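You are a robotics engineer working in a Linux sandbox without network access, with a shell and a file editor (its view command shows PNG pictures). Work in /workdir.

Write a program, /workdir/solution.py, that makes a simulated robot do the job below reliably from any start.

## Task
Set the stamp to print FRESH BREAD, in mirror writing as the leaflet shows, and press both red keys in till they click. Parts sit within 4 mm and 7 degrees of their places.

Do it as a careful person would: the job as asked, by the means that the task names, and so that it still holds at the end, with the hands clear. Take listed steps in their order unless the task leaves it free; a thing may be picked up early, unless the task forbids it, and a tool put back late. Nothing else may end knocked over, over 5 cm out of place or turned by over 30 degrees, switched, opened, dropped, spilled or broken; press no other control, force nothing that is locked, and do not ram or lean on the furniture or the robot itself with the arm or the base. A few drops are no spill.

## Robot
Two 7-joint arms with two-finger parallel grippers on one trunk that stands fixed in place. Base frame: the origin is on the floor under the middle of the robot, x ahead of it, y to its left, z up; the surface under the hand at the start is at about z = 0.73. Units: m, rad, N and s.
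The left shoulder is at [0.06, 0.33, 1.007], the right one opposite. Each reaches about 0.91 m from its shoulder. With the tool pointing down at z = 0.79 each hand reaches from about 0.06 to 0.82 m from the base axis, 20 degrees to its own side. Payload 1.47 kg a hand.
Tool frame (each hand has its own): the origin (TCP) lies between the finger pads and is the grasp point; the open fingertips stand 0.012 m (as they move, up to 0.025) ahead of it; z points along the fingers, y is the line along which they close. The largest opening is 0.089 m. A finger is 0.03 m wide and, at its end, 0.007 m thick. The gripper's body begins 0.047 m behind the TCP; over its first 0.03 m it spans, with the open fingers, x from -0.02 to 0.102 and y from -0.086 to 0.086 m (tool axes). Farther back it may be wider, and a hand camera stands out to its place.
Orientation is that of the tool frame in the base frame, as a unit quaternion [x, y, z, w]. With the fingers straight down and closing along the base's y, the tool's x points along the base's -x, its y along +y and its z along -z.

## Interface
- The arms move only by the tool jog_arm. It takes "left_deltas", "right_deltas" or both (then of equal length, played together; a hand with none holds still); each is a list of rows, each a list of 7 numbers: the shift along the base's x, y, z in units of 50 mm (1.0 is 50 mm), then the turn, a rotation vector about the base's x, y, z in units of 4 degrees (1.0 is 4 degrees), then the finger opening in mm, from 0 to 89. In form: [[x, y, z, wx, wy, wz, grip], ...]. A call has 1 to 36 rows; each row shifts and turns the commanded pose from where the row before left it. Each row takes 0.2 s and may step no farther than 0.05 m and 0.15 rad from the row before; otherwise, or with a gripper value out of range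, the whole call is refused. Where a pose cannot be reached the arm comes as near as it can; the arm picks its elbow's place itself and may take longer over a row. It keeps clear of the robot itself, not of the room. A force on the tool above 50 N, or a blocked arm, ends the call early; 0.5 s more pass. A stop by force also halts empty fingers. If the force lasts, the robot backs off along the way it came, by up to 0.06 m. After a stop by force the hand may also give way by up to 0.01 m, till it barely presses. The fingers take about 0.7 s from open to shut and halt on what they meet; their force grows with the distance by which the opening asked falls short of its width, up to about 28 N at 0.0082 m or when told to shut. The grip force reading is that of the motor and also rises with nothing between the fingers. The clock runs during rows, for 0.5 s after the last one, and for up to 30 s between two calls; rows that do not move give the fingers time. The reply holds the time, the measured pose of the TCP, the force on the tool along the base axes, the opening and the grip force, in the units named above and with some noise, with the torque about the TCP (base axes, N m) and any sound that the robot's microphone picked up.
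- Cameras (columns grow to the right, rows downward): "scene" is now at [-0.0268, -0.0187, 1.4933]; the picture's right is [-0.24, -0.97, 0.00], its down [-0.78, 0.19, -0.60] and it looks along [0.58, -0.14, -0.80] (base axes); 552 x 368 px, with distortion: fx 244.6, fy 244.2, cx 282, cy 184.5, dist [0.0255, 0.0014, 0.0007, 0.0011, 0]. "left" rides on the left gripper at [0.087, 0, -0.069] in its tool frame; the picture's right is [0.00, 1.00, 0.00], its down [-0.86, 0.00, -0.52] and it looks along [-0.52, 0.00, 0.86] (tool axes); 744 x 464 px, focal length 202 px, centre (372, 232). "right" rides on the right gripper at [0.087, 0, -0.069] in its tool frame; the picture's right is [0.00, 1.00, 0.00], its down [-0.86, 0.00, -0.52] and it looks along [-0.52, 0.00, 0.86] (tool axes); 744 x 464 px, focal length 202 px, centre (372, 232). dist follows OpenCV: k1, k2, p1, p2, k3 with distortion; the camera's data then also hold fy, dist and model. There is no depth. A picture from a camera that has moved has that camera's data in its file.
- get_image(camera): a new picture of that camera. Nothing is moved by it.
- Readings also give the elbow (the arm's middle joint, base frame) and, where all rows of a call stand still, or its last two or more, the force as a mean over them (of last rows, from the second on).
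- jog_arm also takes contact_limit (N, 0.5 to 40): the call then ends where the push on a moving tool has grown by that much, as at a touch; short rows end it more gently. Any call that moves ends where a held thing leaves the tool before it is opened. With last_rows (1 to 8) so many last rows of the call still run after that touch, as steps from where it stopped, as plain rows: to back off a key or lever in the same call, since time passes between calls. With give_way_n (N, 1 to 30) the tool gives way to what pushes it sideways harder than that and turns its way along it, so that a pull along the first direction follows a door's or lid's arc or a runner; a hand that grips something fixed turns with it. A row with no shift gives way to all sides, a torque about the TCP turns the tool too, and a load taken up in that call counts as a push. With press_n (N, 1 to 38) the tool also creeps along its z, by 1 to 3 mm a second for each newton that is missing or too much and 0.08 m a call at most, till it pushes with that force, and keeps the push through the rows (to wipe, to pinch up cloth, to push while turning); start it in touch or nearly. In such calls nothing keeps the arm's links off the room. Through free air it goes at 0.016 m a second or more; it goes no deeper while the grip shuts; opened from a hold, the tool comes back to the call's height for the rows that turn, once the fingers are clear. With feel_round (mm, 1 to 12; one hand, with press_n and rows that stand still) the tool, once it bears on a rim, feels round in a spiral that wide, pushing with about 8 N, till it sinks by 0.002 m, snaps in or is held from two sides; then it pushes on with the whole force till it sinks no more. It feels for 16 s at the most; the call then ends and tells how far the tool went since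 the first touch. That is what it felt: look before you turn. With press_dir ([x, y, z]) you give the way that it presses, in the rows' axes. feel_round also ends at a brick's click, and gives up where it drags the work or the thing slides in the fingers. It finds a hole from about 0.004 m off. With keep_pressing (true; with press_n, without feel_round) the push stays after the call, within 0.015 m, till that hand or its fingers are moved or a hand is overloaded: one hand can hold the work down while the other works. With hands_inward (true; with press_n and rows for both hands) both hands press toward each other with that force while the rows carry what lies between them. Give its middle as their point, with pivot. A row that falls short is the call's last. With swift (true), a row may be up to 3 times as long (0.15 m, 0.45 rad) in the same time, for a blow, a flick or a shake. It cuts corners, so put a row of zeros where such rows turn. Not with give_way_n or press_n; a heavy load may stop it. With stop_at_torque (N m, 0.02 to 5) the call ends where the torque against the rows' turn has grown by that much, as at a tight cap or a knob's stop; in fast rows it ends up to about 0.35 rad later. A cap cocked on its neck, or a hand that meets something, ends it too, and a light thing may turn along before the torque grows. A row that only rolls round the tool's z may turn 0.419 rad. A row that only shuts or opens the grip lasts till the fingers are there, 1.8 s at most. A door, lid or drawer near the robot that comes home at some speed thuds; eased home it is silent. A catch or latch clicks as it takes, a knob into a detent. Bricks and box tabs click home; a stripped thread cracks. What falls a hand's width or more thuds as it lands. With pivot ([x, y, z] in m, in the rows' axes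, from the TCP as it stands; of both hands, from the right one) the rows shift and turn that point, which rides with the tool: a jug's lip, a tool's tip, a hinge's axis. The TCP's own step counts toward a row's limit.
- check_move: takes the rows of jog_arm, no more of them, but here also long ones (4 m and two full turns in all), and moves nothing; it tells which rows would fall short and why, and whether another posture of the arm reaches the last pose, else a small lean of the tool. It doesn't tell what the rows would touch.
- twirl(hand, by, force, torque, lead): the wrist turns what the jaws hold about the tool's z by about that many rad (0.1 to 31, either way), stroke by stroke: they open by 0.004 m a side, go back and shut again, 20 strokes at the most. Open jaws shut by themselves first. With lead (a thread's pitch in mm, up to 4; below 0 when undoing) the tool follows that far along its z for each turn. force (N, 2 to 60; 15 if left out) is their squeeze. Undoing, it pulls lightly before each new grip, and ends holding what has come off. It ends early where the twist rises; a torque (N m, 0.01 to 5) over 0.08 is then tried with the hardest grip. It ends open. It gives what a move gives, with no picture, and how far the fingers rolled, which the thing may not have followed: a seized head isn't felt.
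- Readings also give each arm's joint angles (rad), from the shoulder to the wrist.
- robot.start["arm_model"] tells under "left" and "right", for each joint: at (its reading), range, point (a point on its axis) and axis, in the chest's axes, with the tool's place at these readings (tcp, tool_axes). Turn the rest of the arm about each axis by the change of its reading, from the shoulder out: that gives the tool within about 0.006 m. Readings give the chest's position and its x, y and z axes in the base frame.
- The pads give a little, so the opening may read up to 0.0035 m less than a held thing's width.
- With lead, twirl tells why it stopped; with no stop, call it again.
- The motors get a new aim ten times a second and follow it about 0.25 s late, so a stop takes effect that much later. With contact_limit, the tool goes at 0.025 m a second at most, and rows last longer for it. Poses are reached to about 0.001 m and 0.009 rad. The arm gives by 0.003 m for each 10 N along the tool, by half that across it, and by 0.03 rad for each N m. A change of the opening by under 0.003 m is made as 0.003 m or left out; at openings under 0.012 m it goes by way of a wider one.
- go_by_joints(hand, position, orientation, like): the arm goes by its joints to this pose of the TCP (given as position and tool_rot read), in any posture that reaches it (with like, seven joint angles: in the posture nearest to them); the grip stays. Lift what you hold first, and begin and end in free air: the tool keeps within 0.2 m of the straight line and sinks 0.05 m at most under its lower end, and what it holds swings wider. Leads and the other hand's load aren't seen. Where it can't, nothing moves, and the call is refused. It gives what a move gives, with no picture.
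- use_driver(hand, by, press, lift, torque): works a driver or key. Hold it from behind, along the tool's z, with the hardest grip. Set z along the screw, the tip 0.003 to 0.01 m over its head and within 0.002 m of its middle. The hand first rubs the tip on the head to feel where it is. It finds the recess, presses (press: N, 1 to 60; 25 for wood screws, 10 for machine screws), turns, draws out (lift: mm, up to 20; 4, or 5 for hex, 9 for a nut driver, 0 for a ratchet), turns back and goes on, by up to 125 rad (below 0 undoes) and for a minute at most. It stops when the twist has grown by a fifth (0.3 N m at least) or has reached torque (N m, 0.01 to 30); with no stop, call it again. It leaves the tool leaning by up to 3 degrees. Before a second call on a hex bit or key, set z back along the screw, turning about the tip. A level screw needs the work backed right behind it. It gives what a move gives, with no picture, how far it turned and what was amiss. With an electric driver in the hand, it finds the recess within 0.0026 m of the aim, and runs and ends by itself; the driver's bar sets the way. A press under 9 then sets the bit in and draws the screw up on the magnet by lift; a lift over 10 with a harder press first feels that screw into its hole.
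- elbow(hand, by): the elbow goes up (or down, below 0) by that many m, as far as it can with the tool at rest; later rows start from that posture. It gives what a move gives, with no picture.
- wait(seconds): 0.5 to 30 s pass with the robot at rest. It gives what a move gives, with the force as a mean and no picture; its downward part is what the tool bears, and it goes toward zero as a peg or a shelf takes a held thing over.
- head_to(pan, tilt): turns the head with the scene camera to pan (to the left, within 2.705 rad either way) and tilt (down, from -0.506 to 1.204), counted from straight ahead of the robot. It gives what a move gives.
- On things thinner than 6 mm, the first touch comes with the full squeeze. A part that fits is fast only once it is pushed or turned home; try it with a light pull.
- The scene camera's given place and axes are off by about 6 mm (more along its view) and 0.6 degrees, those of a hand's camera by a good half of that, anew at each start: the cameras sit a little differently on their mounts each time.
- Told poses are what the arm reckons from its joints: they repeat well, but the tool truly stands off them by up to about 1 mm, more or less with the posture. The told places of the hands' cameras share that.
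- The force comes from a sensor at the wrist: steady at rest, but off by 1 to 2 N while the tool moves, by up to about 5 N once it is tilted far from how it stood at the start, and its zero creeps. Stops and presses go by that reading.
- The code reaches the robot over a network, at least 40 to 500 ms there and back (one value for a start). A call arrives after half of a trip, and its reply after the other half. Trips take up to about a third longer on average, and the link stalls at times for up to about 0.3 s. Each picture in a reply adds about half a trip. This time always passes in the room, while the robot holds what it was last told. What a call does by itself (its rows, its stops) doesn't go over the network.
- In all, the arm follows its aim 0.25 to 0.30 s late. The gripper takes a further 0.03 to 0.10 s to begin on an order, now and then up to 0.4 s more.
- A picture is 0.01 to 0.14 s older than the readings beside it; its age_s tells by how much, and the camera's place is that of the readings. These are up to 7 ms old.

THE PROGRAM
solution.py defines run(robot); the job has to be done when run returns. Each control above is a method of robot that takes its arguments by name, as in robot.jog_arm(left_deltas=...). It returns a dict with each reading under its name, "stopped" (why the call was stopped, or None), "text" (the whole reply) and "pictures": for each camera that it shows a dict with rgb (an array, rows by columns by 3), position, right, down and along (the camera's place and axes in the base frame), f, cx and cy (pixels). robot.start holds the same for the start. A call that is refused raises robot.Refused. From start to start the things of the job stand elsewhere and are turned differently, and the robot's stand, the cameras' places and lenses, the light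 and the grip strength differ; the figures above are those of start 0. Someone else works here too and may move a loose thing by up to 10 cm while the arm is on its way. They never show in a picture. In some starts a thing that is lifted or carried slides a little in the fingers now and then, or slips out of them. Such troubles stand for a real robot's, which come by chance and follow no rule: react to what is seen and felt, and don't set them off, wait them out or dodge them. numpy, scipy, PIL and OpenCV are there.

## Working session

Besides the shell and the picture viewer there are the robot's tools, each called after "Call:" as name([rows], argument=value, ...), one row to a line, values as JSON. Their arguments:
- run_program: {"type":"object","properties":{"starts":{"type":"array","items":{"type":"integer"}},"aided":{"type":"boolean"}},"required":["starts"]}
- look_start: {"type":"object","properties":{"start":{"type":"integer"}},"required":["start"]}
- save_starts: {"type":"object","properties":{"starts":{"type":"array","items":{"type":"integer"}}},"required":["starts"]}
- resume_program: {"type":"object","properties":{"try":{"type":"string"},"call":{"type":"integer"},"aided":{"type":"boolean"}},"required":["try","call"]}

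Start 0 reads:
time: 0.0
left_position: [0.3738, 0.1171, 1.0692]
left_tool_rot: [0.0, 1.0, 0.0, 0.0]
left_force: [0.0, 0.0, 0.0]
left_moment: [0.0, 0.0, 0.0]
left_opening: 0.0888
left_finger_force: 0.2
left_joint angles: [1.061, -0.37, -0.382, 2.086, -0.136, 1.401, -2.416]
left_elbow: [0.048, 0.3922, 1.2982]
right_position: [0.4019, -0.2291, 1.0644]
right_tool_rot: [-0.001, 1.0, 0.0, 0.0]
right_force: [0.0, 0.0, 0.0]
right_moment: [0.0, 0.0, 0.0]
right_opening: 0.0888
right_finger_force: 0.1
right_joint angles: [1.34, -0.651, -0.766, 2.143, -0.435, 1.506, -2.426]
right_elbow: [0.0621, -0.482, 1.2629]
chest position: [-0.0, -0.0, 1.0071]
chest axes: [[1.0, 0.0004, 0.0], [-0.0004, 1.0, 0.0], [0.0, 0.0, 1.0]]
head pan, tilt: [-0.243, 0.929]
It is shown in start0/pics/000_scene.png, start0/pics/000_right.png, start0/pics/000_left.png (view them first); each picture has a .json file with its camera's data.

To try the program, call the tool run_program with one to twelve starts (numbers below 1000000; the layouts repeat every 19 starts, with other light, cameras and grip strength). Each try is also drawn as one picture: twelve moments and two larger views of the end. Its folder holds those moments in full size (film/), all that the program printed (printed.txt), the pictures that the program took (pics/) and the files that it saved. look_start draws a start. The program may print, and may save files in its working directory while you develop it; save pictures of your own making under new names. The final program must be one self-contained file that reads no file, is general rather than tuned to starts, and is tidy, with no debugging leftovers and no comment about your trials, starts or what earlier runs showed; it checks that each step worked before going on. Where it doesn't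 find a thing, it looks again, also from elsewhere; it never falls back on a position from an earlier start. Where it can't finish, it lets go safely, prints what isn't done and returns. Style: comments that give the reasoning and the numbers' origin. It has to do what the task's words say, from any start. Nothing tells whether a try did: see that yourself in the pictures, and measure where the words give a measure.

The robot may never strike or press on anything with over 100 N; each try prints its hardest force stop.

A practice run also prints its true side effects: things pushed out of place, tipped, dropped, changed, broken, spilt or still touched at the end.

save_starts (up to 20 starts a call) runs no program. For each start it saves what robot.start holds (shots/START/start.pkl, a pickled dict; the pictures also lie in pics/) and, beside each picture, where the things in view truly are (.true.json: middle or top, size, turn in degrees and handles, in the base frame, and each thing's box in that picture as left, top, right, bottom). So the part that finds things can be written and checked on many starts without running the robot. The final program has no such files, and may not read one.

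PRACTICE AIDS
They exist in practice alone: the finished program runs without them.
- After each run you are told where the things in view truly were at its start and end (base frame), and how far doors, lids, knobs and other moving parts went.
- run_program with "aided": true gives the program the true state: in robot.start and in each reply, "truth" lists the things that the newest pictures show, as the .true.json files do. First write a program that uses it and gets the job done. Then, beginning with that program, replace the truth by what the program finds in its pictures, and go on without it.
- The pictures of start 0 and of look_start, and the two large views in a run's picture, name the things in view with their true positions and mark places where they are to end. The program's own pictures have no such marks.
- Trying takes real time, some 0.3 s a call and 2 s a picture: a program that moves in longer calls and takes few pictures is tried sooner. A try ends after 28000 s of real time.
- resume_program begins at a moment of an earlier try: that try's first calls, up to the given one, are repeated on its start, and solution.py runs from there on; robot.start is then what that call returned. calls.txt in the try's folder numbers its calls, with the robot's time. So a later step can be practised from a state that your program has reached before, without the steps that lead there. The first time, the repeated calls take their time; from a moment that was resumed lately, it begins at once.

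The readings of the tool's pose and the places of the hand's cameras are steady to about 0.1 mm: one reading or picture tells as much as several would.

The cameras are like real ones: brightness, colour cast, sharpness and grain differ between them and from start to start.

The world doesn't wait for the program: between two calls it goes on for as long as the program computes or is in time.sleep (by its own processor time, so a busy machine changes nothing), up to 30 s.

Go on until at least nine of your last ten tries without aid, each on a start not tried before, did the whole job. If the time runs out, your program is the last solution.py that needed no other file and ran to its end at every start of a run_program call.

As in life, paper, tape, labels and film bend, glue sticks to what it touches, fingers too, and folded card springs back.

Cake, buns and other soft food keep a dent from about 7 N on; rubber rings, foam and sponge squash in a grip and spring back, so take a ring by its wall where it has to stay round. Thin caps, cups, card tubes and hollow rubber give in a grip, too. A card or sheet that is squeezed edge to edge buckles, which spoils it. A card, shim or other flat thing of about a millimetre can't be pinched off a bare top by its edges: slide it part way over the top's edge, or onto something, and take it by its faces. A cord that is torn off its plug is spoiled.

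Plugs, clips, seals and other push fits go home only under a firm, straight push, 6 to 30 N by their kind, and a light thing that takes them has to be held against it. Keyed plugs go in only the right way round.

```bash
cd /workdir; ls -laR . | head -50; cat start0/pics/*.json; nproc; free -g; python3 -V
```

```text
.:
total 16
drwxr-xr-x  4 agent agent 4096 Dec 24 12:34 .
drwxr-xr-x 22 root  root  4096 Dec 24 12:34 ..
drwxr-xr-x  2 agent agent 4096 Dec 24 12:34 pics
drwxr-xr-x  3 agent agent 4096 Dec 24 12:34 start0

./pics:
total 8
drwxr-xr-x 2 agent agent 4096 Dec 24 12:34 .
drwxr-xr-x 4 agent agent 4096 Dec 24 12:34 ..

./start0:
total 12
drwxr-xr-x 3 agent agent 4096 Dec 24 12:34 .
drwxr-xr-x 4 agent agent 4096 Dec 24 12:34 ..
drwxr-xr-x 2 agent agent 4096 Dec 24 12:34 pics

./start0/pics:
total 1204
drwxr-xr-x 2 agent agent   4096 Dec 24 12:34 .
drwxr-xr-x 3 agent agent   4096 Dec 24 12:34 ..
-rw-r--r-- 1 agent agent    195 Jan  1  1970 000_left.json
-rw-r--r-- 1 agent agent 445491 Jan  1  1970 000_left.png
-rw-r--r-- 1 agent agent    196 Jan  1  1970 000_right.json
-rw-r--r-- 1 agent agent 509441 Jan  1  1970 000_right.png
-rw-r--r-- 1 agent agent    278 Jan  1  1970 000_scene.json
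-rw-r--r-- 1 agent agent 250463 Jan  1  1970 000_scene.png
{"position": [0.2868, 0.1178, 1.1382], "right": [0.0002, 1.0, 0.0004], "down": [0.8565, -0.0003, 0.5161], "along": [0.5161, 0.0001, -0.8565], "f": 201.7, "cx": 372.0, "cy": 232.0, "age_s": 0.048}{"position": [0.315, -0.2294, 1.1342], "right": [-0.0001, 1.0, 0.0006], "down": [0.8562, -0.0002, 0.5167], "along": [0.5167, 0.0005, -0.8562], "f": 201.7, "cx": 372.0, "cy": 232.0, "age_s": 0.049}{"position": [-0.0268, -0.0187, 1.4933], "right": [-0.2397, -0.9709, 0.0], "down": [-0.7769, 0.1918, -0.5997], "along": [0.5822, -0.1437, -0.8003], "f": 244.6, "cx": 282.0, "cy": 184.5, "fy": 244.2, "dist": [0.0255, 0.0014, 0.0007, 0.0011, 0], "model": "radial", "age_s": 0.042}2
               total        used        free      shared  buff/cache   available
Mem:               3           0           3           0           0           3
Swap:              0           0           0
Python 3.13.15
```

View /workdir/start0/pics/000_scene.png

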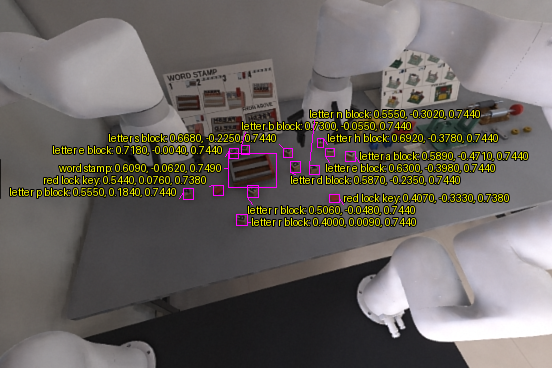

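View /workdir/start0/pics/000_right.png

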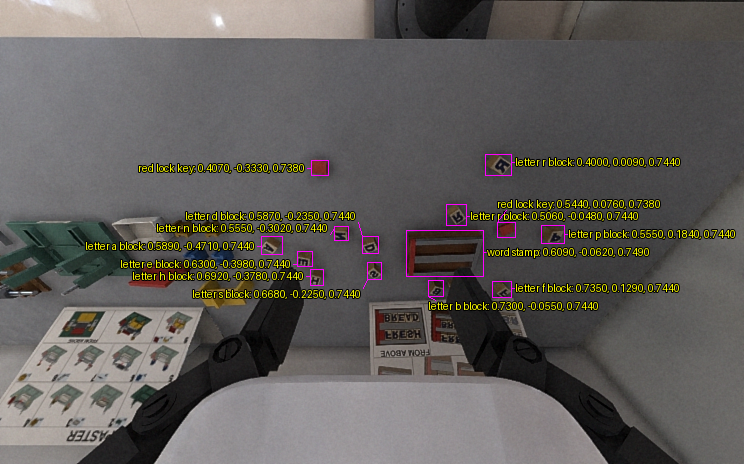

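View /workdir/start0/pics/000_left.png

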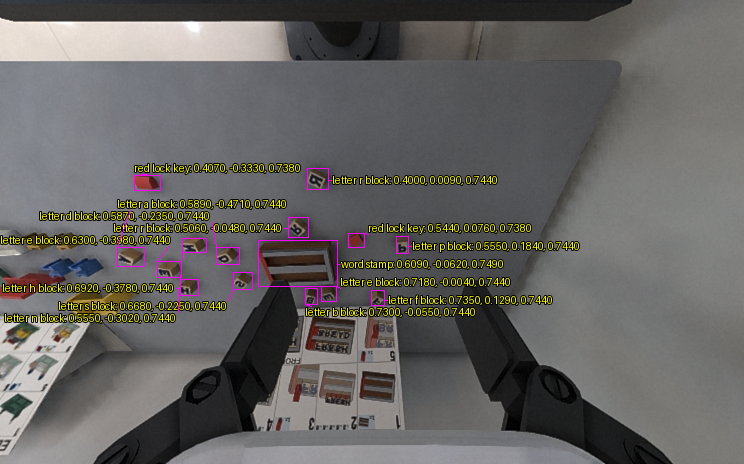

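Call:
save_starts(starts=[0,1,2,3,4,5,6,7,8,9,10,11,12,13,14,15,16,17,18])

```text
shots/0: start.pkl, pics/000_scene.true.json, pics/000_right.true.json, pics/000_left.true.json
shots/1: start.pkl, pics/000_scene.true.json, pics/000_right.true.json, pics/000_left.true.json
shots/2: start.pkl, pics/000_scene.true.json, pics/000_right.true.json, pics/000_left.true.json
shots/3: start.pkl, pics/000_scene.true.json, pics/000_right.true.json, pics/000_left.true.json
shots/4: start.pkl, pics/000_scene.true.json, pics/000_right.true.json, pics/000_left.true.json
shots/5: start.pkl, pics/000_scene.true.json, pics/000_right.true.json, pics/000_left.true.json
shots/6: start.pkl, pics/000_scene.true.json, pics/000_right.true.json, pics/000_left.true.json
shots/7: start.pkl, pics/000_scene.true.json, pics/000_right.true.json, pics/000_left.true.json
shots/8: start.pkl, pics/000_scene.true.json, pics/000_right.true.json, pics/000_left.true.json
shots/9: start.pkl, pics/000_scene.true.json, pics/000_right.true.json, pics/000_left.true.json
shots/10: start.pkl, pics/000_scene.true.json, pics/000_right.true.json, pics/000_left.true.json
shots/11: start.pkl, pics/000_scene.true.json, pics/000_right.true.json, pics/000_left.true.json
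shots/12: start.pkl, pics/000_scene.true.json, pics/000_right.true.json, pics/000_left.true.json
shots/13: start.pkl, pics/000_scene.true.json, pics/000_right.true.json, pics/000_left.true.json
shots/14: start.pkl, pics/000_scene.true.json, pics/000_right.true.json, pics/000_left.true.json
shots/15: start.pkl, pics/000_scene.true.json, pics/000_right.true.json, pics/000_left.true.json
shots/16: start.pkl, pics/000_scene.true.json, pics/000_right.true.json, pics/000_left.true.json
shots/17: start.pkl, pics/000_scene.true.json, pics/000_right.true.json, pics/000_left.true.json
shots/18: start.pkl, pics/000_scene.true.json, pics/000_right.true.json, pics/000_left.true.json
```

```bash
cd /workdir; ls shots/0 shots/0/pics; cat shots/0/pics/000_right.true.json; echo; python3 -c "
import pickle
s=pickle.load(open('shots/0/start.pkl','rb'))
for k,v in s.items():
    if k=='pictures':
        for c,p in v.items(): print(c,{a:(b.shape if a=='rgb' else b) for a,b in p.items()})
    else: print(k,repr(v))
"; pip list 2>/dev/null
```

```text
shots/0:
pics
start.pkl

shots/0/pics:
000_left.json
000_left.png
000_left.true.json
000_right.json
000_right.png
000_right.true.json
000_scene.json
000_scene.png
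000_scene.true.json
{"time_s": 0.0, "things": [{"name": "word stamp", "centre": [0.609, -0.062, 0.749], "size": [0.166, 0.112, 0.038], "yaw": -87.0, "tilt": 0, "foot_top_z": [0.73, 0.768], "box": [406, 230, 483, 276]}, {"name": "letter h block", "centre": [0.692, -0.378, 0.744], "size": [0.024, 0.03, 0.027], "yaw": 71.0, "tilt": 0, "foot_top_z": [0.73, 0.757], "box": [310, 269, 323, 285]}, {"name": "letter s block", "centre": [0.668, -0.225, 0.744], "size": [0.024, 0.03, 0.027], "yaw": 133.0, "tilt": 0, "foot_top_z": [0.73, 0.757], "box": [367, 262, 381, 279]}, {"name": "letter e block", "centre": [0.63, -0.398, 0.744], "size": [0.024, 0.03, 0.027], "yaw": 166.0, "tilt": 0, "foot_top_z": [0.73, 0.757], "box": [297, 251, 312, 266]}, {"name": "letter r block", "centre": [0.506, -0.048, 0.744], "size": [0.024, 0.03, 0.027], "yaw": -49.0, "tilt": 0, "foot_top_z": [0.73, 0.757], "box": [446, 204, 466, 225]}, {"name": "letter f block", "centre": [0.735, 0.129, 0.744], "size": [0.024, 0.03, 0.027], "yaw": -127.0, "tilt": 0, "foot_top_z": [0.73, 0.757], "box": [492, 281, 511, 297]}, {"name": "letter d block", "centre": [0.587, -0.235, 0.744], "size": [0.024, 0.03, 0.027], "yaw": -158.0, "tilt": 0, "foot_top_z": [0.73, 0.757], "box": [362, 236, 378, 253]}, {"name": "letter a block", "centre": [0.589, -0.471, 0.744], "size": [0.024, 0.03, 0.027], "yaw": -41.0, "tilt": 0, "foot_top_z": [0.73, 0.757], "box": [261, 236, 282, 254]}, {"name": "letter e block", "centre": [0.718, -0.004, 0.744], "size": [0.024, 0.03, 0.027], "yaw": -158.0, "tilt": 0, "foot_top_z": [0.73, 0.757]}, {"name": "letter r block", "centre": [0.4, 0.009, 0.744], "size": [0.024, 0.03, 0.027], "yaw": 153.0, "tilt": 0, "foot_top_z": [0.73, 0.757], "box": [485, 154, 511, 175]}, {"name": "letter b block", "centre": [0.73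, -0.055, 0.744], "size": [0.024, 0.03, 0.027], "yaw": 71.0, "tilt": 0, "foot_top_z": [0.73, 0.757], "box": [428, 280, 443, 296]}, {"name": "red lock key", "centre": [0.407, -0.333, 0.738], "size": [0.016, 0.029, 0.024], "yaw": 175.0, "tilt": 90, "foot_top_z": [0.73, 0.746], "box": [311, 160, 328, 175]}, {"name": "red lock key", "centre": [0.544, 0.076, 0.738], "size": [0.016, 0.029, 0.024], "yaw": -150.0, "tilt": 90, "foot_top_z": [0.73, 0.746], "box": [497, 222, 515, 237]}, {"name": "letter n block", "centre": [0.555, -0.302, 0.744], "size": [0.024, 0.03, 0.027], "yaw": -1.0, "tilt": 0, "foot_top_z": [0.73, 0.757], "box": [334, 226, 348, 240]}, {"name": "letter p block", "centre": [0.555, 0.184, 0.744], "size": [0.024, 0.03, 0.027], "yaw": -84.0, "tilt": 0, "foot_top_z": [0.73, 0.757], "box": [541, 225, 564, 243]}]}
stopped None
text 'time: 0.0\nleft_position: [0.3738, 0.1171, 1.0692]\nleft_tool_rot: [0.0, 1.0, 0.0, 0.0]\nleft_force: [0.0, 0.0, 0.0]\nleft_moment: [0.0, 0.0, 0.0]\nleft_opening: 0.0888\nleft_finger_force: 0.2\nleft_joint angles: [1.061, -0.37, -0.382, 2.086, -0.136, 1.401, -2.416]\nleft_elbow: [0.048, 0.3922, 1.2982]\nright_position: [0.4019, -0.2291, 1.0644]\nright_tool_rot: [-0.001, 1.0, 0.0, 0.0]\nright_force: [0.0, 0.0, 0.0]\nright_moment: [0.0, 0.0, 0.0]\nright_opening: 0.0888\nright_finger_force: 0.1\nright_joint angles: [1.34, -0.651, -0.766, 2.143, -0.435, 1.506, -2.426]\nright_elbow: [0.0621, -0.482, 1.2629]\nchest position: [-0.0, -0.0, 1.0071]\nchest axes: [[1.0, 0.0004, 0.0], [-0.0004, 1.0, 0.0], [0.0, 0.0, 1.0]]\nhead pan, tilt: [-0.243, 0.929]'
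time 0.0
left_position [0.3738, 0.1171, 1.0692]
left_tool_rot [0.0, 1.0, 0.0, 0.0]
left_force [0.0, 0.0, 0.0]
left_moment [0.0, 0.0, 0.0]
left_opening 0.0888
left_finger_force 0.2
left_joint angles [1.061, -0.37, -0.382, 2.086, -0.136, 1.401, -2.416]
left_elbow [0.048, 0.3922, 1.2982]
right_position [0.4019, -0.2291, 1.0644]
right_tool_rot [-0.001, 1.0, 0.0, 0.0]
right_force [0.0, 0.0, 0.0]
right_moment [0.0, 0.0, 0.0]
right_opening 0.0888
right_finger_force 0.1
right_joint angles [1.34, -0.651, -0.766, 2.143, -0.435, 1.506, -2.426]
right_elbow [0.0621, -0.482, 1.2629]
chest position [-0.0, -0.0, 1.0071]
chest axes [[1.0, 0.0004, 0.0], [-0.0004, 1.0, 0.0], [0.0, 0.0, 1.0]]
head pan, tilt [-0.243, 0.929]
scene {'position': array([-0.0268, -0.0187,  1.4933]), 'right': array([-0.2397, -0.9709,  0.    ]), 'down': array([-0.7769,  0.1918, -0.5997]), 'along': array([ 0.5822, -0.1437, -0.8003]), 'f': 244.6, 'cx': 282.0, 'cy': 184.5, 'fy': 244.2, 'dist': array([0.0255, 0.0014, 0.0007, 0.0011, 0.    ]), 'model': 'radial', 'age_s': 0.042, 'rgb': (368, 552, 3)}
right {'position': array([ 0.315 , -0.2294,  1.1342]), 'right': array([-1.e-04,  1.e+00,  6.e-04]), 'down': array([ 8.562e-01, -2.000e-04,  5.167e-01]), 'along': array([ 5.167e-01,  5.000e-04, -8.562e-01]), 'f': 201.7, 'cx': 372.0, 'cy': 232.0, 'age_s': 0.049, 'rgb': (464, 744, 3)}
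left {'position': array([0.2868, 0.1178, 1.1382]), 'right': array([2.e-04, 1.e+00, 4.e-04]), 'down': array([ 8.565e-01, -3.000e-04,  5.161e-01]), 'along': array([ 5.161e-01,  1.000e-04, -8.565e-01]), 'f': 201.7, 'cx': 372.0, 'cy': 232.0, 'age_s': 0.048, 'rgb': (464, 744, 3)}
arm_model {'left': {'at': [1.06116, -0.36931, -0.38223, 2.08602, -0.13701, 1.40167, -2.41554], 'range': [[-3.05433, 3.05433], [-2.02458, 2.05949], [-3.05433, 3.05433], [-0.05236, 3.15905], [-3.05433, 3.05433], [-1.65806, 3.10669], [-3.05433, 3.05433]], 'point': [[0.06, 0.33, 0.0], [0.06, 0.33, 0.0], [0.0084, 0.4223, 0.2732], [0.0477, 0.3922, 0.2908], [0.3169, 0.1675, 0.309], [0.3169, 0.1675, 0.309], [0.3738, 0.1171, 0.212]], 'axis': [[0.0, 0.0, -1.0], [0.8729, 0.4879, 0.0], [0.1761, -0.3151, -0.9326], [0.6402, 0.7563, -0.1346], [-0.7374, 0.6542, 0.168], [0.6636, 0.7481, 0.0], [-0.0002, 0.0002, 1.0]], 'slides': [False, False, False, False, False, False, False], 'tcp': [0.3738, 0.117, 0.0622], 'tool_axes': [[-1.0, -0.0005, -0.0002], [-0.0005, 1.0, -0.0002], [0.0002, -0.0002, -1.0]]}, 'right': {'at': [1.33971, -0.65101, -0.7662, 2.14361, -0.43511, 1.50604, -2.42618], 'range': [[-3.05433, 3.05433], [-2.02458, 2.05949], [-3.05433, 3.05433], [-0.05236, 3.15905], [-3.05433, 3.05433], [-1.65806, 3.10669], [-3.05433, 3.05433]], 'point': [[0.06, -0.33, 0.0], [0.06, -0.33, 0.0], [0.0193, -0.5028, 0.2331], [0.0617, -0.4819, 0.256], [0.3443, -0.2792, 0.3042], [0.3443, -0.2792, 0.3042], [0.4017, -0.2293, 0.2072]], 'axis': [[0.0, 0.0, 1.0], [-0.9734, 0.2291, 0.0], [-0.1388, -0.5899, 0.7955], [-0.575, 0.702, 0.4202], [0.7528, 0.6551, -0.0642], [-0.6565, 0.7544, -0.0005], [0.0008, 0.0, -1.0]], 'slides': [False, False, False, False, False, False, False], 'tcp': [0.4018, -0.2293, 0.0574], 'tool_axes': [[-1.0, -0.0007,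 -0.0008], [-0.0007, 1.0, 0.0], [0.0008, 0.0, -1.0]]}}
```

```bash
cd /workdir; python3 -c "
import json,glob
for s in range(19):
    T={}
    for c in ['scene','left','right']:
        for t in json.load(open(f'shots/{s}/pics/000_{c}.true.json'))['things']:
            T[(t['name'],tuple(t['centre']))]=t
    print('---',s,len(T))
    for t in sorted(T.values(),key=lambda t:t['name']):
        print('  ',t['name'],t['centre'],t['size'],t['yaw'],t['tilt'],t['foot_top_z'],{k:v for k,v in t.items() if k not in ('name','centre','size','yaw','tilt','foot_top_z','box')} or '')
" > truth_all.txt; head -100 truth_all.txt; grep -E "stamp|key|---" truth_all.txt | cut -c1-120; python3 -c "
import scipy,numpy,cv2,PIL;print(scipy.__version__,numpy.__version__,cv2.__version__,PIL.__version__)"; python3 -c "import matplotlib"; fc-list | head
```

```text
--- 0 15
   letter a block [0.589, -0.471, 0.744] [0.024, 0.03, 0.027] -41.0 0 [0.73, 0.757] 
   letter b block [0.73, -0.055, 0.744] [0.024, 0.03, 0.027] 71.0 0 [0.73, 0.757] 
   letter d block [0.587, -0.235, 0.744] [0.024, 0.03, 0.027] -158.0 0 [0.73, 0.757] 
   letter e block [0.63, -0.398, 0.744] [0.024, 0.03, 0.027] 166.0 0 [0.73, 0.757] 
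   letter e block [0.718, -0.004, 0.744] [0.024, 0.03, 0.027] -158.0 0 [0.73, 0.757] 
   letter f block [0.735, 0.129, 0.744] [0.024, 0.03, 0.027] -127.0 0 [0.73, 0.757] 
   letter h block [0.692, -0.378, 0.744] [0.024, 0.03, 0.027] 71.0 0 [0.73, 0.757] 
   letter n block [0.555, -0.302, 0.744] [0.024, 0.03, 0.027] -1.0 0 [0.73, 0.757] 
   letter p block [0.555, 0.184, 0.744] [0.024, 0.03, 0.027] -84.0 0 [0.73, 0.757] 
   letter r block [0.506, -0.048, 0.744] [0.024, 0.03, 0.027] -49.0 0 [0.73, 0.757] 
   letter r block [0.4, 0.009, 0.744] [0.024, 0.03, 0.027] 153.0 0 [0.73, 0.757] 
   letter s block [0.668, -0.225, 0.744] [0.024, 0.03, 0.027] 133.0 0 [0.73, 0.757] 
   red lock key [0.407, -0.333, 0.738] [0.016, 0.029, 0.024] 175.0 90 [0.73, 0.746] 
   red lock key [0.544, 0.076, 0.738] [0.016, 0.029, 0.024] -150.0 90 [0.73, 0.746] 
   word stamp [0.609, -0.062, 0.749] [0.166, 0.112, 0.038] -87.0 0 [0.73, 0.768] 
--- 1 15
   letter a block [0.833, 0.071, 0.744] [0.024, 0.03, 0.027] -175.0 0 [0.73, 0.757] 
   letter b block [0.731, -0.137, 0.744] [0.024, 0.03, 0.027] 56.0 0 [0.73, 0.757] 
   letter d block [0.669, -0.242, 0.744] [0.024, 0.03, 0.027] -95.0 0 [0.73, 0.757] 
   letter e block [0.477, -0.096, 0.744] [0.024, 0.03, 0.027] 92.0 0 [0.73, 0.757] 
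   letter e block [0.725, 0.234, 0.744] [0.024, 0.03, 0.027] 21.0 0 [0.73, 0.757] 
   letter f block [0.779, 0.23, 0.744] [0.024, 0.03, 0.027] -116.0 0 [0.73, 0.757] 
   letter h block [0.48, -0.259, 0.744] [0.024, 0.03, 0.027] 78.0 0 [0.73, 0.757] 
   letter n block [0.655, -0.152, 0.744] [0.024, 0.03, 0.027] -1.0 0 [0.73, 0.757] 
   letter p block [0.655, 0.334, 0.744] [0.024, 0.03, 0.027] -84.0 0 [0.73, 0.757] 
   letter r block [0.737, 0.321, 0.744] [0.024, 0.03, 0.027] 36.0 0 [0.73, 0.757] 
   letter r block [0.627, 0.404, 0.744] [0.024, 0.03, 0.027] 53.0 0 [0.73, 0.757] 
   letter s block [0.773, 0.167, 0.744] [0.024, 0.03, 0.027] 63.0 0 [0.73, 0.757] 
   red lock key [0.772, -0.277, 0.738] [0.016, 0.029, 0.024] 65.0 90 [0.73, 0.746] 
   red lock key [0.642, 0.047, 0.738] [0.016, 0.029, 0.024] 127.0 90 [0.73, 0.746] 
   word stamp [0.573, 0.201, 0.749] [0.166, 0.112, 0.038] -18.0 0 [0.73, 0.768] 
--- 2 15
   letter a block [0.574, -0.351, 0.744] [0.024, 0.03, 0.027] -179.0 0 [0.73, 0.757] 
   letter b block [0.476, -0.037, 0.744] [0.024, 0.03, 0.027] -28.0 0 [0.73, 0.757] 
   letter d block [0.486, 0.088, 0.744] [0.024, 0.03, 0.027] 148.0 0 [0.73, 0.757] 
   letter e block [0.761, -0.287, 0.744] [0.024, 0.03, 0.027] 104.0 0 [0.73, 0.757] 
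   letter e block [0.607, 0.22, 0.744] [0.024, 0.03, 0.027] 90.0 0 [0.73, 0.757] 
   letter f block [0.736, 0.013, 0.744] [0.024, 0.03, 0.027] 54.0 0 [0.73, 0.757] 
   letter h block [0.556, -0.039, 0.744] [0.024, 0.03, 0.027] -111.0 0 [0.73, 0.757] 
   letter n block [0.555, -0.252, 0.744] [0.024, 0.03, 0.027] -1.0 0 [0.73, 0.757] 
   letter p block [0.555, 0.234, 0.744] [0.024, 0.03, 0.027] -84.0 0 [0.73, 0.757] 
   letter r block [0.767, 0.113, 0.744] [0.024, 0.03, 0.027] -119.0 0 [0.73, 0.757] 
   letter r block [0.646, 0.078, 0.744] [0.024, 0.03, 0.027] -171.0 0 [0.73, 0.757] 
   letter s block [0.571, 0.078, 0.744] [0.024, 0.03, 0.027] -143.0 0 [0.73, 0.757] 
   red lock key [0.557, -0.124, 0.738] [0.016, 0.029, 0.024] -5.0 90 [0.73, 0.746] 
   red lock key [0.708, 0.184, 0.738] [0.016, 0.029, 0.024] 129.0 90 [0.73, 0.746] 
   word stamp [0.692, -0.117, 0.749] [0.166, 0.112, 0.038] -160.0 0 [0.73, 0.768] 
--- 3 15
   letter a block [0.456, -0.156, 0.744] [0.024, 0.03, 0.027] -23.0 0 [0.73, 0.757] 
   letter b block [0.697, 0.269, 0.744] [0.024, 0.03, 0.027] -92.0 0 [0.73, 0.757] 
   letter d block [0.731, -0.191, 0.744] [0.024, 0.03, 0.027] -53.0 0 [0.73, 0.757] 
   letter e block [0.588, -0.057, 0.744] [0.024, 0.03, 0.027] -128.0 0 [0.73, 0.757] 
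   letter e block [0.645, 0.309, 0.744] [0.024, 0.03, 0.027] -92.0 0 [0.73, 0.757] 
   letter f block [0.494, 0.423, 0.744] [0.024, 0.03, 0.027] -130.0 0 [0.73, 0.757] 
   letter h block [0.466, 0.136, 0.744] [0.024, 0.03, 0.027] 30.0 0 [0.73, 0.757] 
   letter n block [0.555, -0.152, 0.744] [0.024, 0.03, 0.027] -1.0 0 [0.73, 0.757] 
   letter p block [0.555, 0.334, 0.744] [0.024, 0.03, 0.027] -84.0 0 [0.73, 0.757] 
   letter r block [0.489, -0.079, 0.744] [0.024, 0.03, 0.027] -22.0 0 [0.73, 0.757] 
   letter r block [0.71, 0.143, 0.744] [0.024, 0.03, 0.027] 119.0 0 [0.73, 0.757] 
   letter s block [0.616, 0.193, 0.744] [0.024, 0.03, 0.027] -166.0 0 [0.73, 0.757] 
   red lock key [0.443, -0.007, 0.738] [0.016, 0.029, 0.024] -169.0 90 [0.73, 0.746] 
   red lock key [0.723, -0.009, 0.738] [0.016, 0.029, 0.024] -129.0 90 [0.73, 0.746] 
   word stamp [0.596, 0.064, 0.749] [0.166, 0.112, 0.038] -86.0 0 [0.73, 0.768] 
--- 4 16
   blue bearing [0.67, -0.445, 0.747] [0.026, 0.032, 0.034] -94.0 0 [0.73, 0.764] 
   brass bearing [0.595, -0.445, 0.742] [0.026, 0.032, 0.024] -85.0 0 [0.73, 0.754] 
   letter a block [0.732, -0.134, 0.744] [0.024, 0.03, 0.027] 42.0 0 [0.73, 0.757] 
   letter b block [0.594, -0.262, 0.744] [0.024, 0.03, 0.027] 155.0 0 [0.73, 0.757] 
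   letter d block [0.656, -0.11, 0.744] [0.024, 0.03, 0.027] -44.0 0 [0.73, 0.757] 
   letter e block [0.798, -0.137, 0.744] [0.024, 0.03, 0.027] 178.0 0 [0.73, 0.757] 
   letter e block [0.555, 0.193, 0.744] [0.024, 0.03, 0.027] -121.0 0 [0.73, 0.757] 
   letter f block [0.664, 0.381, 0.744] [0.024, 0.03, 0.027] 97.0 0 [0.73, 0.757] 
   letter h block [0.756, 0.199, 0.744] [0.024, 0.03, 0.027] 172.0 0 [0.73, 0.757] 
   letter n block [0.605, -0.152, 0.744] [0.024, 0.03, 0.027] -1.0 0 [0.73, 0.757] 
   letter r block [0.702, 0.27, 0.744] [0.024, 0.03, 0.027] -62.0 0 [0.73, 0.757] 
   letter r block [0.436, 0.217, 0.744] [0.024, 0.03, 0.027] 95.0 0 [0.73, 0.757] 
   letter s block [0.734, 0.368, 0.744] [0.024, 0.03, 0.027] -3.0 0 [0.73, 0.757] 
   red lock key [0.817, -0.25, 0.738] [0.016, 0.029, 0.024] 59.0 90 [0.73, 0.746] 
   red lock key [0.677, 0.215, 0.738] [0.016, 0.029, 0.024] -141.0 90 [0.73, 0.746] 
   word stamp [0.623, 0.025, 0.749] [0.166, 0.112, 0.038] -24.0 0 [0.73, 0.768] 
--- 5 15
   letter a block [0.518, -0.14, 0.744] [0.024, 0.03, 0.027] -15.0 0 [0.73, 0.757] 
   letter b block [0.729, -0.344, 0.744] [0.024, 0.03, 0.027] 154.0 0 [0.73, 0.757] 
   letter d block [0.533, 0.139, 0.744] [0.024, 0.03, 0.027] -134.0 0 [0.73, 0.757] 
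   letter e block [0.689, -0.192, 0.744] [0.024, 0.03, 0.027] 121.0 0 [0.73, 0.757] 
   letter e block [0.726, 0.162, 0.744] [0.024, 0.03, 0.027] -153.0 0 [0.73, 0.757] 
   letter f block [0.641, 0.173, 0.744] [0.024, 0.03, 0.027] 87.0 0 [0.73, 0.757] 
   letter h block [0.758, 0.007, 0.744] [0.024, 0.03, 0.027] -115.0 0 [0.73, 0.757] 
   letter n block [0.605, -0.202, 0.744] [0.024, 0.03, 0.027] -1.0 0 [0.73, 0.757] 
   letter p block [0.605, 0.284, 0.744] [0.024, 0.03, 0.027] -84.0 0 [0.73, 0.757] 
   letter r block [0.813, -0.001, 0.744] [0.024, 0.03, 0.027] 25.0 0 [0.73, 0.757] 
   letter r block [0.743, 0.24, 0.744] [0.024, 0.03, 0.027] 53.0 0 [0.73, 0.757] 
   letter s block [0.646, 0.352, 0.744] [0.024, 0.03, 0.027] -141.0 0 [0.73, 0.757] 
   red lock key [0.76, -0.181, 0.738] [0.016, 0.029, 0.024] -72.0 90 [0.73, 0.746] 
   red lock key [0.742, -0.128, 0.738] [0.016, 0.029, 0.024] 62.0 90 [0.73, 0.746] 
   word stamp [0.573, -0.001, 0.749] [0.166, 0.112, 0.038] -38.0 0 [0.73, 0.768] 
--- 6 15
   letter a block [0.833, -0.188, 0.744] [0.024, 0.03, 0.027] 4.0 0 [0.73, 0.757] 
   letter b block [0.773, -0.006, 0.744] [0.024, 0.03, 0.027] -160.0 0 [0.73, 0.757] 
--- 0 15
   red lock key [0.407, -0.333, 0.738] [0.016, 0.029, 0.024] 175.0 90 [0.73, 0.746] 
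   red lock key [0.544, 0.076, 0.738] [0.016, 0.029, 0.024] -150.0 90 [0.73, 0.746] 
   word stamp [0.609, -0.062, 0.749] [0.166, 0.112, 0.038] -87.0 0 [0.73, 0.768] 
--- 1 15
   red lock key [0.772, -0.277, 0.738] [0.016, 0.029, 0.024] 65.0 90 [0.73, 0.746] 
   red lock key [0.642, 0.047, 0.738] [0.016, 0.029, 0.024] 127.0 90 [0.73, 0.746] 
   word stamp [0.573, 0.201, 0.749] [0.166, 0.112, 0.038] -18.0 0 [0.73, 0.768] 
--- 2 15
   red lock key [0.557, -0.124, 0.738] [0.016, 0.029, 0.024] -5.0 90 [0.73, 0.746] 
   red lock key [0.708, 0.184, 0.738] [0.016, 0.029, 0.024] 129.0 90 [0.73, 0.746] 
   word stamp [0.692, -0.117, 0.749] [0.166, 0.112, 0.038] -160.0 0 [0.73, 0.768] 
--- 3 15
   red lock key [0.443, -0.007, 0.738] [0.016, 0.029, 0.024] -169.0 90 [0.73, 0.746] 
   red lock key [0.723, -0.009, 0.738] [0.016, 0.029, 0.024] -129.0 90 [0.73, 0.746] 
   word stamp [0.596, 0.064, 0.749] [0.166, 0.112, 0.038] -86.0 0 [0.73, 0.768] 
--- 4 16
   red lock key [0.817, -0.25, 0.738] [0.016, 0.029, 0.024] 59.0 90 [0.73, 0.746] 
   red lock key [0.677, 0.215, 0.738] [0.016, 0.029, 0.024] -141.0 90 [0.73, 0.746] 
   word stamp [0.623, 0.025, 0.749] [0.166, 0.112, 0.038] -24.0 0 [0.73, 0.768] 
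--- 5 15
   red lock key [0.76, -0.181, 0.738] [0.016, 0.029, 0.024] -72.0 90 [0.73, 0.746] 
   red lock key [0.742, -0.128, 0.738] [0.016, 0.029, 0.024] 62.0 90 [0.73, 0.746] 
   word stamp [0.573, -0.001, 0.749] [0.166, 0.112, 0.038] -38.0 0 [0.73, 0.768] 
--- 6 15
   red lock key [0.683, -0.196, 0.738] [0.016, 0.029, 0.024] -173.0 90 [0.73, 0.746] 
   red lock key [0.491, 0.062, 0.738] [0.016, 0.029, 0.024] -141.0 90 [0.73, 0.746] 
   word stamp [0.591, -0.085, 0.749] [0.166, 0.112, 0.038] -17.0 0 [0.73, 0.768] 
--- 7 15
   red lock key [0.758, 0.181, 0.738] [0.016, 0.029, 0.024] 124.0 90 [0.73, 0.746] 
   red lock key [0.714, 0.076, 0.738] [0.016, 0.029, 0.024] 39.0 90 [0.73, 0.746] 
   word stamp [0.612, -0.029, 0.749] [0.166, 0.112, 0.038] -95.0 0 [0.73, 0.768] 
--- 8 15
   red lock key [0.551, -0.09, 0.738] [0.016, 0.029, 0.024] 123.0 90 [0.73, 0.746] 
   red lock key [0.71, 0.151, 0.738] [0.016, 0.029, 0.024] 129.0 90 [0.73, 0.746] 
   word stamp [0.494, 0.071, 0.749] [0.166, 0.112, 0.038] 123.0 0 [0.73, 0.768] 
--- 9 16
   red lock key [0.648, -0.206, 0.738] [0.016, 0.029, 0.024] -19.0 90 [0.73, 0.746] 
   red lock key [0.751, 0.058, 0.738] [0.016, 0.029, 0.024] -6.0 90 [0.73, 0.746] 
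   word stamp [0.61, 0.062, 0.749] [0.166, 0.112, 0.038] 91.0 0 [0.73, 0.768] 
--- 10 16
   red lock key [0.719, 0.054, 0.738] [0.016, 0.029, 0.024] 152.0 90 [0.73, 0.746] 
   red lock key [0.649, -0.112, 0.738] [0.016, 0.029, 0.024] 1.0 90 [0.73, 0.746] 
   word stamp [0.592, 0.106, 0.749] [0.166, 0.112, 0.038] -90.0 0 [0.73, 0.768] 
--- 11 15
   red lock key [0.403, -0.176, 0.738] [0.016, 0.029, 0.024] 173.0 90 [0.73, 0.746] 
   red lock key [0.422, 0.04, 0.738] [0.016, 0.029, 0.024] 91.0 90 [0.73, 0.746] 
   word stamp [0.6, -0.018, 0.749] [0.166, 0.112, 0.038] -71.0 0 [0.73, 0.768] 
--- 12 16
   red lock key [0.755, 0.045, 0.738] [0.016, 0.029, 0.024] 153.0 90 [0.73, 0.746] 
   red lock key [0.663, -0.01, 0.738] [0.016, 0.029, 0.024] 43.0 90 [0.73, 0.746] 
   word stamp [0.482, -0.019, 0.749] [0.166, 0.112, 0.038] 153.0 0 [0.73, 0.768] 
--- 13 16
   red lock key [0.766, 0.107, 0.738] [0.016, 0.029, 0.024] 163.0 90 [0.73, 0.746] 
   red lock key [0.739, -0.166, 0.738] [0.016, 0.029, 0.024] 169.0 90 [0.73, 0.746] 
   word stamp [0.544, -0.063, 0.749] [0.166, 0.112, 0.038] 90.0 0 [0.73, 0.768] 
--- 14 15
   red lock key [0.354, -0.142, 0.738] [0.016, 0.029, 0.024] -54.0 90 [0.73, 0.746] 
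   red lock key [0.619, 0.211, 0.738] [0.016, 0.029, 0.024] 116.0 90 [0.73, 0.746] 
   word stamp [0.578, -0.048, 0.749] [0.166, 0.112, 0.038] -104.0 0 [0.73, 0.768] 
--- 15 16
   red lock key [0.479, -0.313, 0.738] [0.016, 0.029, 0.024] -61.0 90 [0.73, 0.746] 
   red lock key [0.675, 0.068, 0.738] [0.016, 0.029, 0.024] -175.0 90 [0.73, 0.746] 
   word stamp [0.685, -0.118, 0.749] [0.166, 0.112, 0.038] 157.0 0 [0.73, 0.768] 
--- 16 16
   red lock key [0.467, 0.158, 0.738] [0.016, 0.029, 0.024] -50.0 90 [0.73, 0.746] 
   red lock key [0.717, 0.285, 0.738] [0.016, 0.029, 0.024] 127.0 90 [0.73, 0.746] 
   word stamp [0.528, 0.003, 0.749] [0.166, 0.112, 0.038] 22.0 0 [0.73, 0.768] 
--- 17 16
   red lock key [0.6, 0.3, 0.738] [0.016, 0.029, 0.024] 88.0 90 [0.73, 0.746] 
   red lock key [0.672, 0.252, 0.738] [0.016, 0.029, 0.024] -153.0 90 [0.73, 0.746] 
   word stamp [0.578, 0.121, 0.749] [0.166, 0.112, 0.038] -91.0 0 [0.73, 0.768] 
--- 18 15
   red lock key [0.568, -0.162, 0.738] [0.016, 0.029, 0.024] 155.0 90 [0.73, 0.746] 
   red lock key [0.523, 0.103, 0.738] [0.016, 0.029, 0.024] 96.0 90 [0.73, 0.746] 
   word stamp [0.553, -0.027, 0.749] [0.166, 0.112, 0.038] -8.0 0 [0.73, 0.768] 
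1.16.1 2.3.5 4.12.0 12.3.0Traceback (most recent call last):
  File "<string>", line 1, in <module>
    import matplotlib
ModuleNotFoundError: No module named 'matplotlib'
bash: fc-list: command not found
```

```bash
cd /workdir; mkdir -p v; python3 -c "
import cv2,numpy as np
ims=[cv2.imread(f'shots/{s}/pics/000_scene.png') for s in range(19)]
print([i.shape for i in ims])
ims=[cv2.resize(i,(552,368)) for i in ims]
ims.append(ims[0]*0)
cv2.imwrite('v/a.png',np.vstack([np.hstack(ims[r*3:r*3+3]) for r in range(3)]))
cv2.imwrite('v/b.png',np.vstack([np.hstack(ims[r*3+9:r*3+12]) for r in range(3)]))
"
```

```text
[(368, 552, 3), (368, 552, 3), (368, 552, 3), (368, 552, 3), (368, 552, 3), (368, 552, 3), (368, 552, 3), (368, 552, 3), (368, 552, 3), (368, 552, 3), (368, 552, 3), (368, 552, 3), (368, 552, 3), (368, 552, 3), (368, 552, 3), (368, 552, 3), (368, 552, 3), (368, 552, 3), (368, 552, 3)]
```

View /workdir/v/a.png

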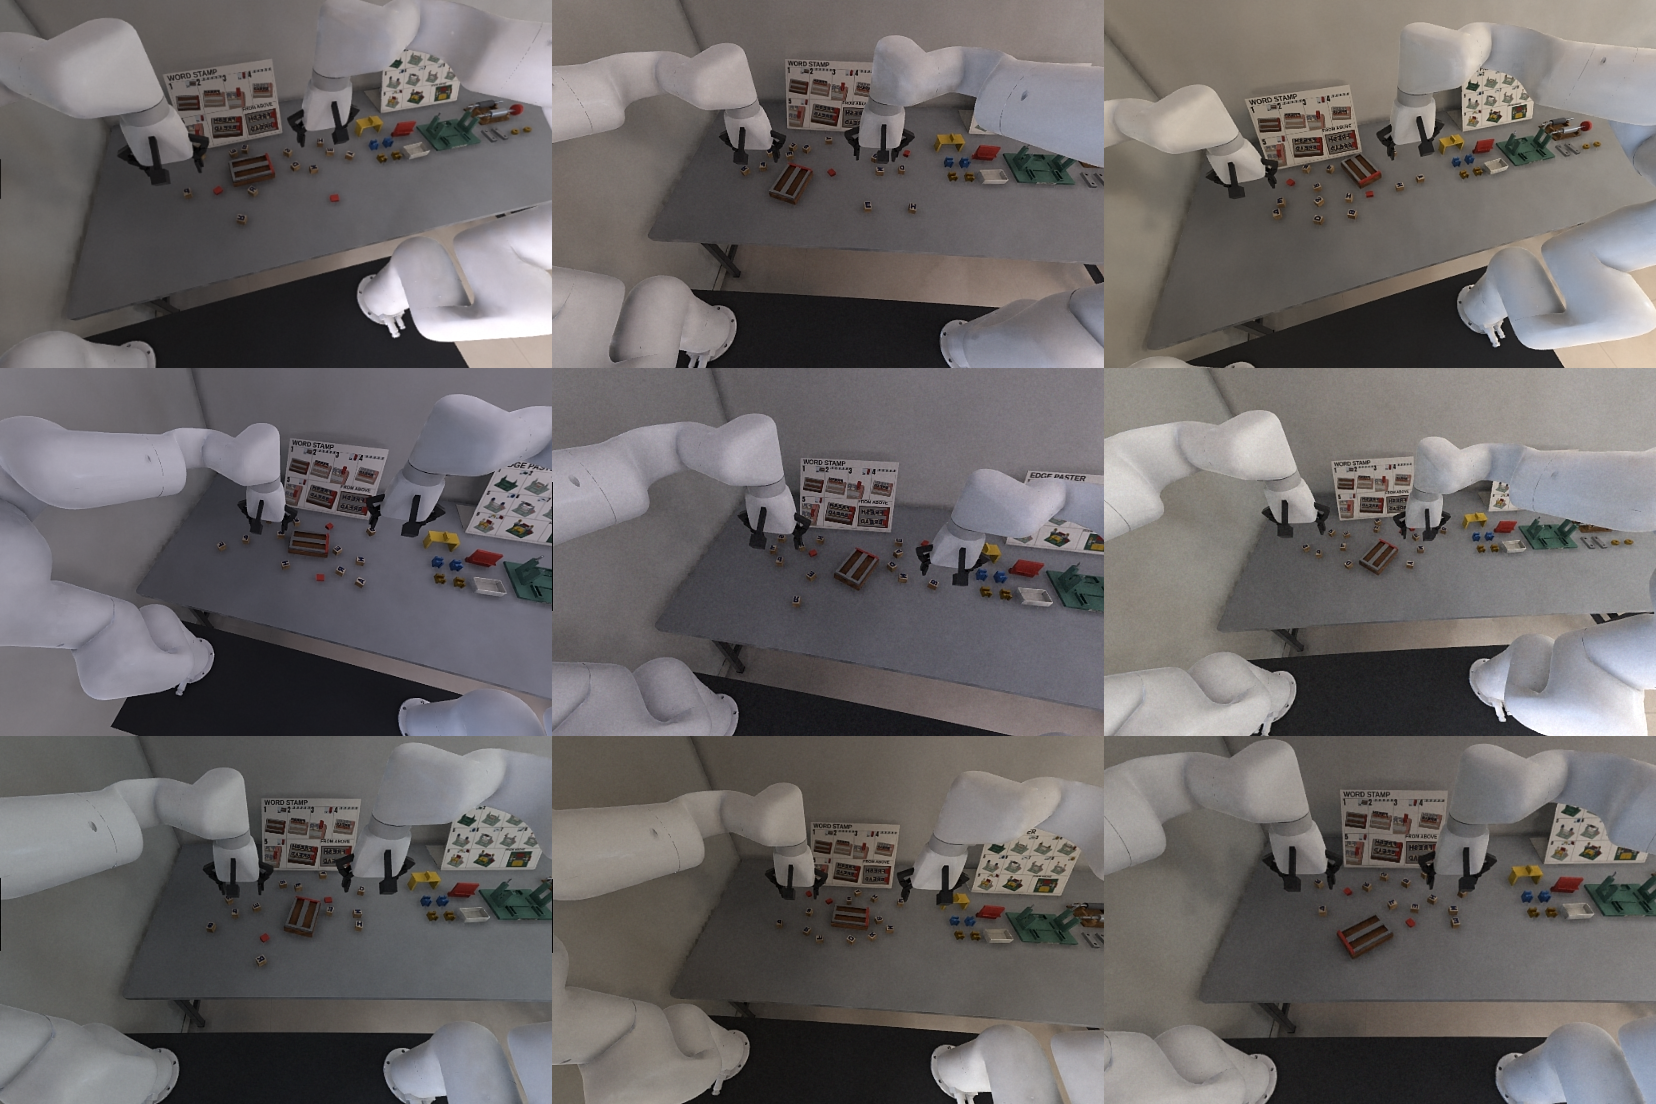

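```bash
cd /workdir; cat > solution.py <<'EOF'
import numpy as np, pickle, cv2
from scipy.spatial.transform import Rotation as Rot

def down(yaw, pitch=0):
    # yaw 0: tool x along -x
    return Rot.from_euler('z', yaw, degrees=True) * Rot.from_euler('y', -pitch, degrees=True) * Rot.from_quat([0,1,0,0])

class A:
    def __init__(s, robot):
        s.r = robot; s.last = robot.start
    def move(s, h, p, R, g=89, **kw):
        p0 = np.array(s.last[h+'_position']); R0 = Rot.from_quat(s.last[h+'_tool_rot'])
        d = np.array(p)-p0; w = (R*R0.inv()).as_rotvec()
        n = int(max(1, np.ceil(np.linalg.norm(d)/0.04), np.ceil(np.linalg.norm(w)/0.13)))
        row = list(d/n/0.05)+list(np.degrees(w)/n/4)+[g]
        while n>0:
            k=min(n,36); n-=k
            s.last = s.r.jog_arm(**{h+'_deltas':[row]*k}, **kw)
        print(h, np.round(p,4), s.last[h+'_position'], s.last['stopped'], list(s.last['pictures']), s.last['time'], s.last[h+'_joint angles'])
        return s.last
    def pic(s, h):
        r = s.r.get_image(camera=h)
        return r

def run(robot):
    a = A(robot)
    print([m for m in dir(robot) if not m.startswith('_')])
    print(robot.start.get('truth'))
    h='right'
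    a.move('left',[0.35,0.35,1.07],down(0))
    a.move(h,[0.62,-0.06,0.98],down(0,45)); r=a.pic(h); print(r.keys()); print(r['text'])
    a.move(h,[0.74,-0.06,0.93],down(0,45)); a.pic(h)
    a.move(h,[0.78,0.02,0.88],down(0,45)); a.pic(h)
    a.move(h,[0.78,-0.13,0.88],down(0,45)); a.pic(h)
    a.move(h,[0.66,-0.06,0.86],down(0,0)); a.pic(h)
    a.move(h,[0.64,-0.06,0.80],down(0,0)); a.pic(h)
    a.move(h,[0.61,-0.06,0.80],down(60,0)); a.pic(h)
    a.move(h,[0.61,-0.06,0.80],down(-60,0)); a.pic(h)
    a.move(h,[0.43,-0.333,0.82],down(0,0)); a.pic(h)
    a.move(h,[0.43,-0.333,0.77],down(0,0)); a.pic(h)
    a.move(h,[0.43,-0.333,0.77],down(80,0)); a.pic(h)
    a.move(h,[0.43,-0.333,0.77],down(-80,0)); a.pic(h)
    a.move(h,[0.6,-0.333,0.82],down(0,0)); a.pic(h)
EOF
```

```text
(no output)
```

Call:
run_program(starts=[0], aided=true)

```text
start 0: the program ran to its end; ended at 38 s after 27 calls; force stops 0; side effects: none; picture: runs/002_start0/film.png
truly, at the start (base frame, m): word stamp middle [0.609, -0.062, 0.749], turned -87.0 degrees; letter h block middle [0.692, -0.378, 0.744], turned 71.0 degrees; letter s block middle [0.668, -0.225, 0.744], turned 133.0 degrees; letter e block middle [0.63, -0.398, 0.744], turned 166.0 degrees; letter r block middle [0.506, -0.048, 0.744], turned -49.0 degrees; letter f block middle [0.735, 0.129, 0.744], turned -127.0 degrees; letter d block middle [0.587, -0.235, 0.744], turned -158.0 degrees; letter a block middle [0.589, -0.471, 0.744], turned -41.0 degrees; letter e block middle [0.718, -0.004, 0.744], turned -158.0 degrees; letter r block middle [0.4, 0.009, 0.744], turned 153.0 degrees; letter b block middle [0.73, -0.055, 0.744], turned 71.0 degrees; red lock key middle [0.407, -0.333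, 0.738], turned 175.0 degrees; red lock key middle [0.544, 0.076, 0.738], turned -150.0 degrees; letter n block middle [0.555, -0.302, 0.744], turned -1.0 degrees; letter p block middle [0.555, 0.184, 0.744], turned -84.0 degrees
truly, at the end (base frame, m): word stamp middle [0.609, -0.062, 0.749], turned -87.0 degrees; letter h block middle [0.692, -0.378, 0.744], turned 71.0 degrees; letter s block middle [0.668, -0.225, 0.744], turned 133.0 degrees; letter e block middle [0.63, -0.398, 0.744], turned 166.0 degrees; letter r block middle [0.506, -0.048, 0.744], turned -49.0 degrees; letter f block middle [0.735, 0.129, 0.744], turned -127.0 degrees; letter d block middle [0.587, -0.235, 0.744], turned -158.0 degrees; letter a block middle [0.589, -0.471, 0.744], turned -41.0 degrees; letter e block middle [0.718, -0.004, 0.744], turned -158.0 degrees; letter r block middle [0.4, 0.009, 0.744], turned 153.0 degrees; letter b block middle [0.73, -0.055, 0.744], turned 71.0 degrees; red lock key middle [0.407, -0.333, 0.738], turned 175.0 degrees; red lock key middle [0.544, 0.076, 0.738], turned -150.0 degrees; letter n block middle [0.555, -0.302, 0.744], turned -1.0 degrees; blue bearing middle [0.62, -0.595, 0.747], turned -94.0 degrees; brass bearing middle [0.545, -0.595, 0.742], turned -85.0 degrees
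5, 0.744], 'size': [0.024, 0.03, 0.027], 'yaw': 71.0, 'tilt': 0, 'foot_top_z': [0.73, 0.757]}, {'name': 'red lock key', 'centre': [0.407, -0.333, 0.738], 'size': [0.016, 0.029, 0.024], 'yaw': 175.0, 'tilt': 90, 'foot_top_z': [0.73, 0.746]}, {'name': 'red lock key', 'centre': [0.544, 0.076, 0.738], 'size': [0.016, 0.029, 0.024], 'yaw': -150.0, 'tilt': 90, 'foot_top_z': [0.73, 0.746]}, {'name': 'letter n block', 'centre': [0.555, -0.302, 0.744], 'size': [0.024, 0.03, 0.027], 'yaw': -1.0, 'tilt': 0, 'foot_top_z': [0.73, 0.757]}, {'name': 'letter p block', 'centre': [0.555, 0.184, 0.744], 'size': [0.024, 0.03, 0.027], 'yaw': -84.0, 'tilt': 0, 'foot_top_z': [0.73, 0.757]}]
left [0.35 0.35 1.07] [0.3667, 0.1804, 1.0685] stopped in row 4 (left hand): the arm was blocked (forearm on something outside); the commanded pose is now the measured one [] 2.1 [0.876, -0.499, -0.323, 2.192, -0.157, 1.429, -2.532]
right [ 0.62 -0.06  0.98] [0.6199, -0.0596, 0.9794] None [] 4.6 [1.419, 0.284, -0.997, 2.098, -0.606, 0.223, -2.065]
dict_keys(['stopped', 'text', 'taken', 'truth', 'pictures'])
taken
right [ 0.74 -0.06  0.93] [0.7402, -0.0608, 0.9313] None [] 6.5 [0.836, 0.628, -0.525, 1.695, -0.302, 0.185, -2.358]
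right [0.78 0.02 0.88] [0.7794, 0.0203, 0.8791] None [] 8.2 [0.806, 0.953, -0.473, 1.279, -0.195, 0.309, -2.323]
right [ 0.78 -0.13  0.88] [0.7814, -0.1292, 0.8803] None [] 10.7 [0.593, 0.74, -0.398, 1.648, -0.291, 0.052, -2.457]
right [ 0.66 -0.06  0.86] [0.6596, -0.0608, 0.8584] None [] 13.9 [0.429, 0.754, -0.01, 1.267, 0.002, 1.119, -2.723]
right [ 0.64 -0.06  0.8 ] [0.6406, -0.0599, 0.8012] None [] 16.2 [0.429, 0.757, 0.007, 1.435, -0.003, 0.944, -2.709]
right [ 0.61 -0.06  0.8 ] [0.6109, -0.061, 0.8008] None [] 19.1 [-0.396, 1.543, 1.648, 1.489, -1.552, 1.653, -3.061]
right [ 0.61 -0.06  0.8 ] [0.6096, -0.059, 0.801] None [] 23.4 [-0.398, 1.536, 1.639, 1.492, -1.539, 1.642, -0.997]
right [ 0.43  -0.333  0.82 ] [0.4288, -0.332, 0.8195] None [] 26.1 [-1.529, 1.646, 1.77, 2.471, -1.466, 1.749, -2.203]
right [ 0.43  -0.333  0.77 ] [0.43, -0.3334, 0.7707] None [] 27.5 [-1.546, 1.681, 1.628, 2.478, -1.59, 1.695, -2.213]
right [ 0.43  -0.333  0.77 ] [0.4295, -0.3322, 0.7691] None [] 30.1 [-1.545, 1.543, 1.593, 2.48, -1.536, 1.571, -3.063]
right [ 0.43  -0.333  0.77 ] [0.43, -0.3321, 0.771] None [] 34.6 [-1.548, 1.503, 1.59, 2.478, -1.51, 1.532, -0.812]
right [ 0.6   -0.333  0.82 ] [0.6008, -0.3331, 0.8204] None [] 37.8 [-1.08, 1.473, 1.653, 1.826, -1.456, 1.623, -2.393]
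```

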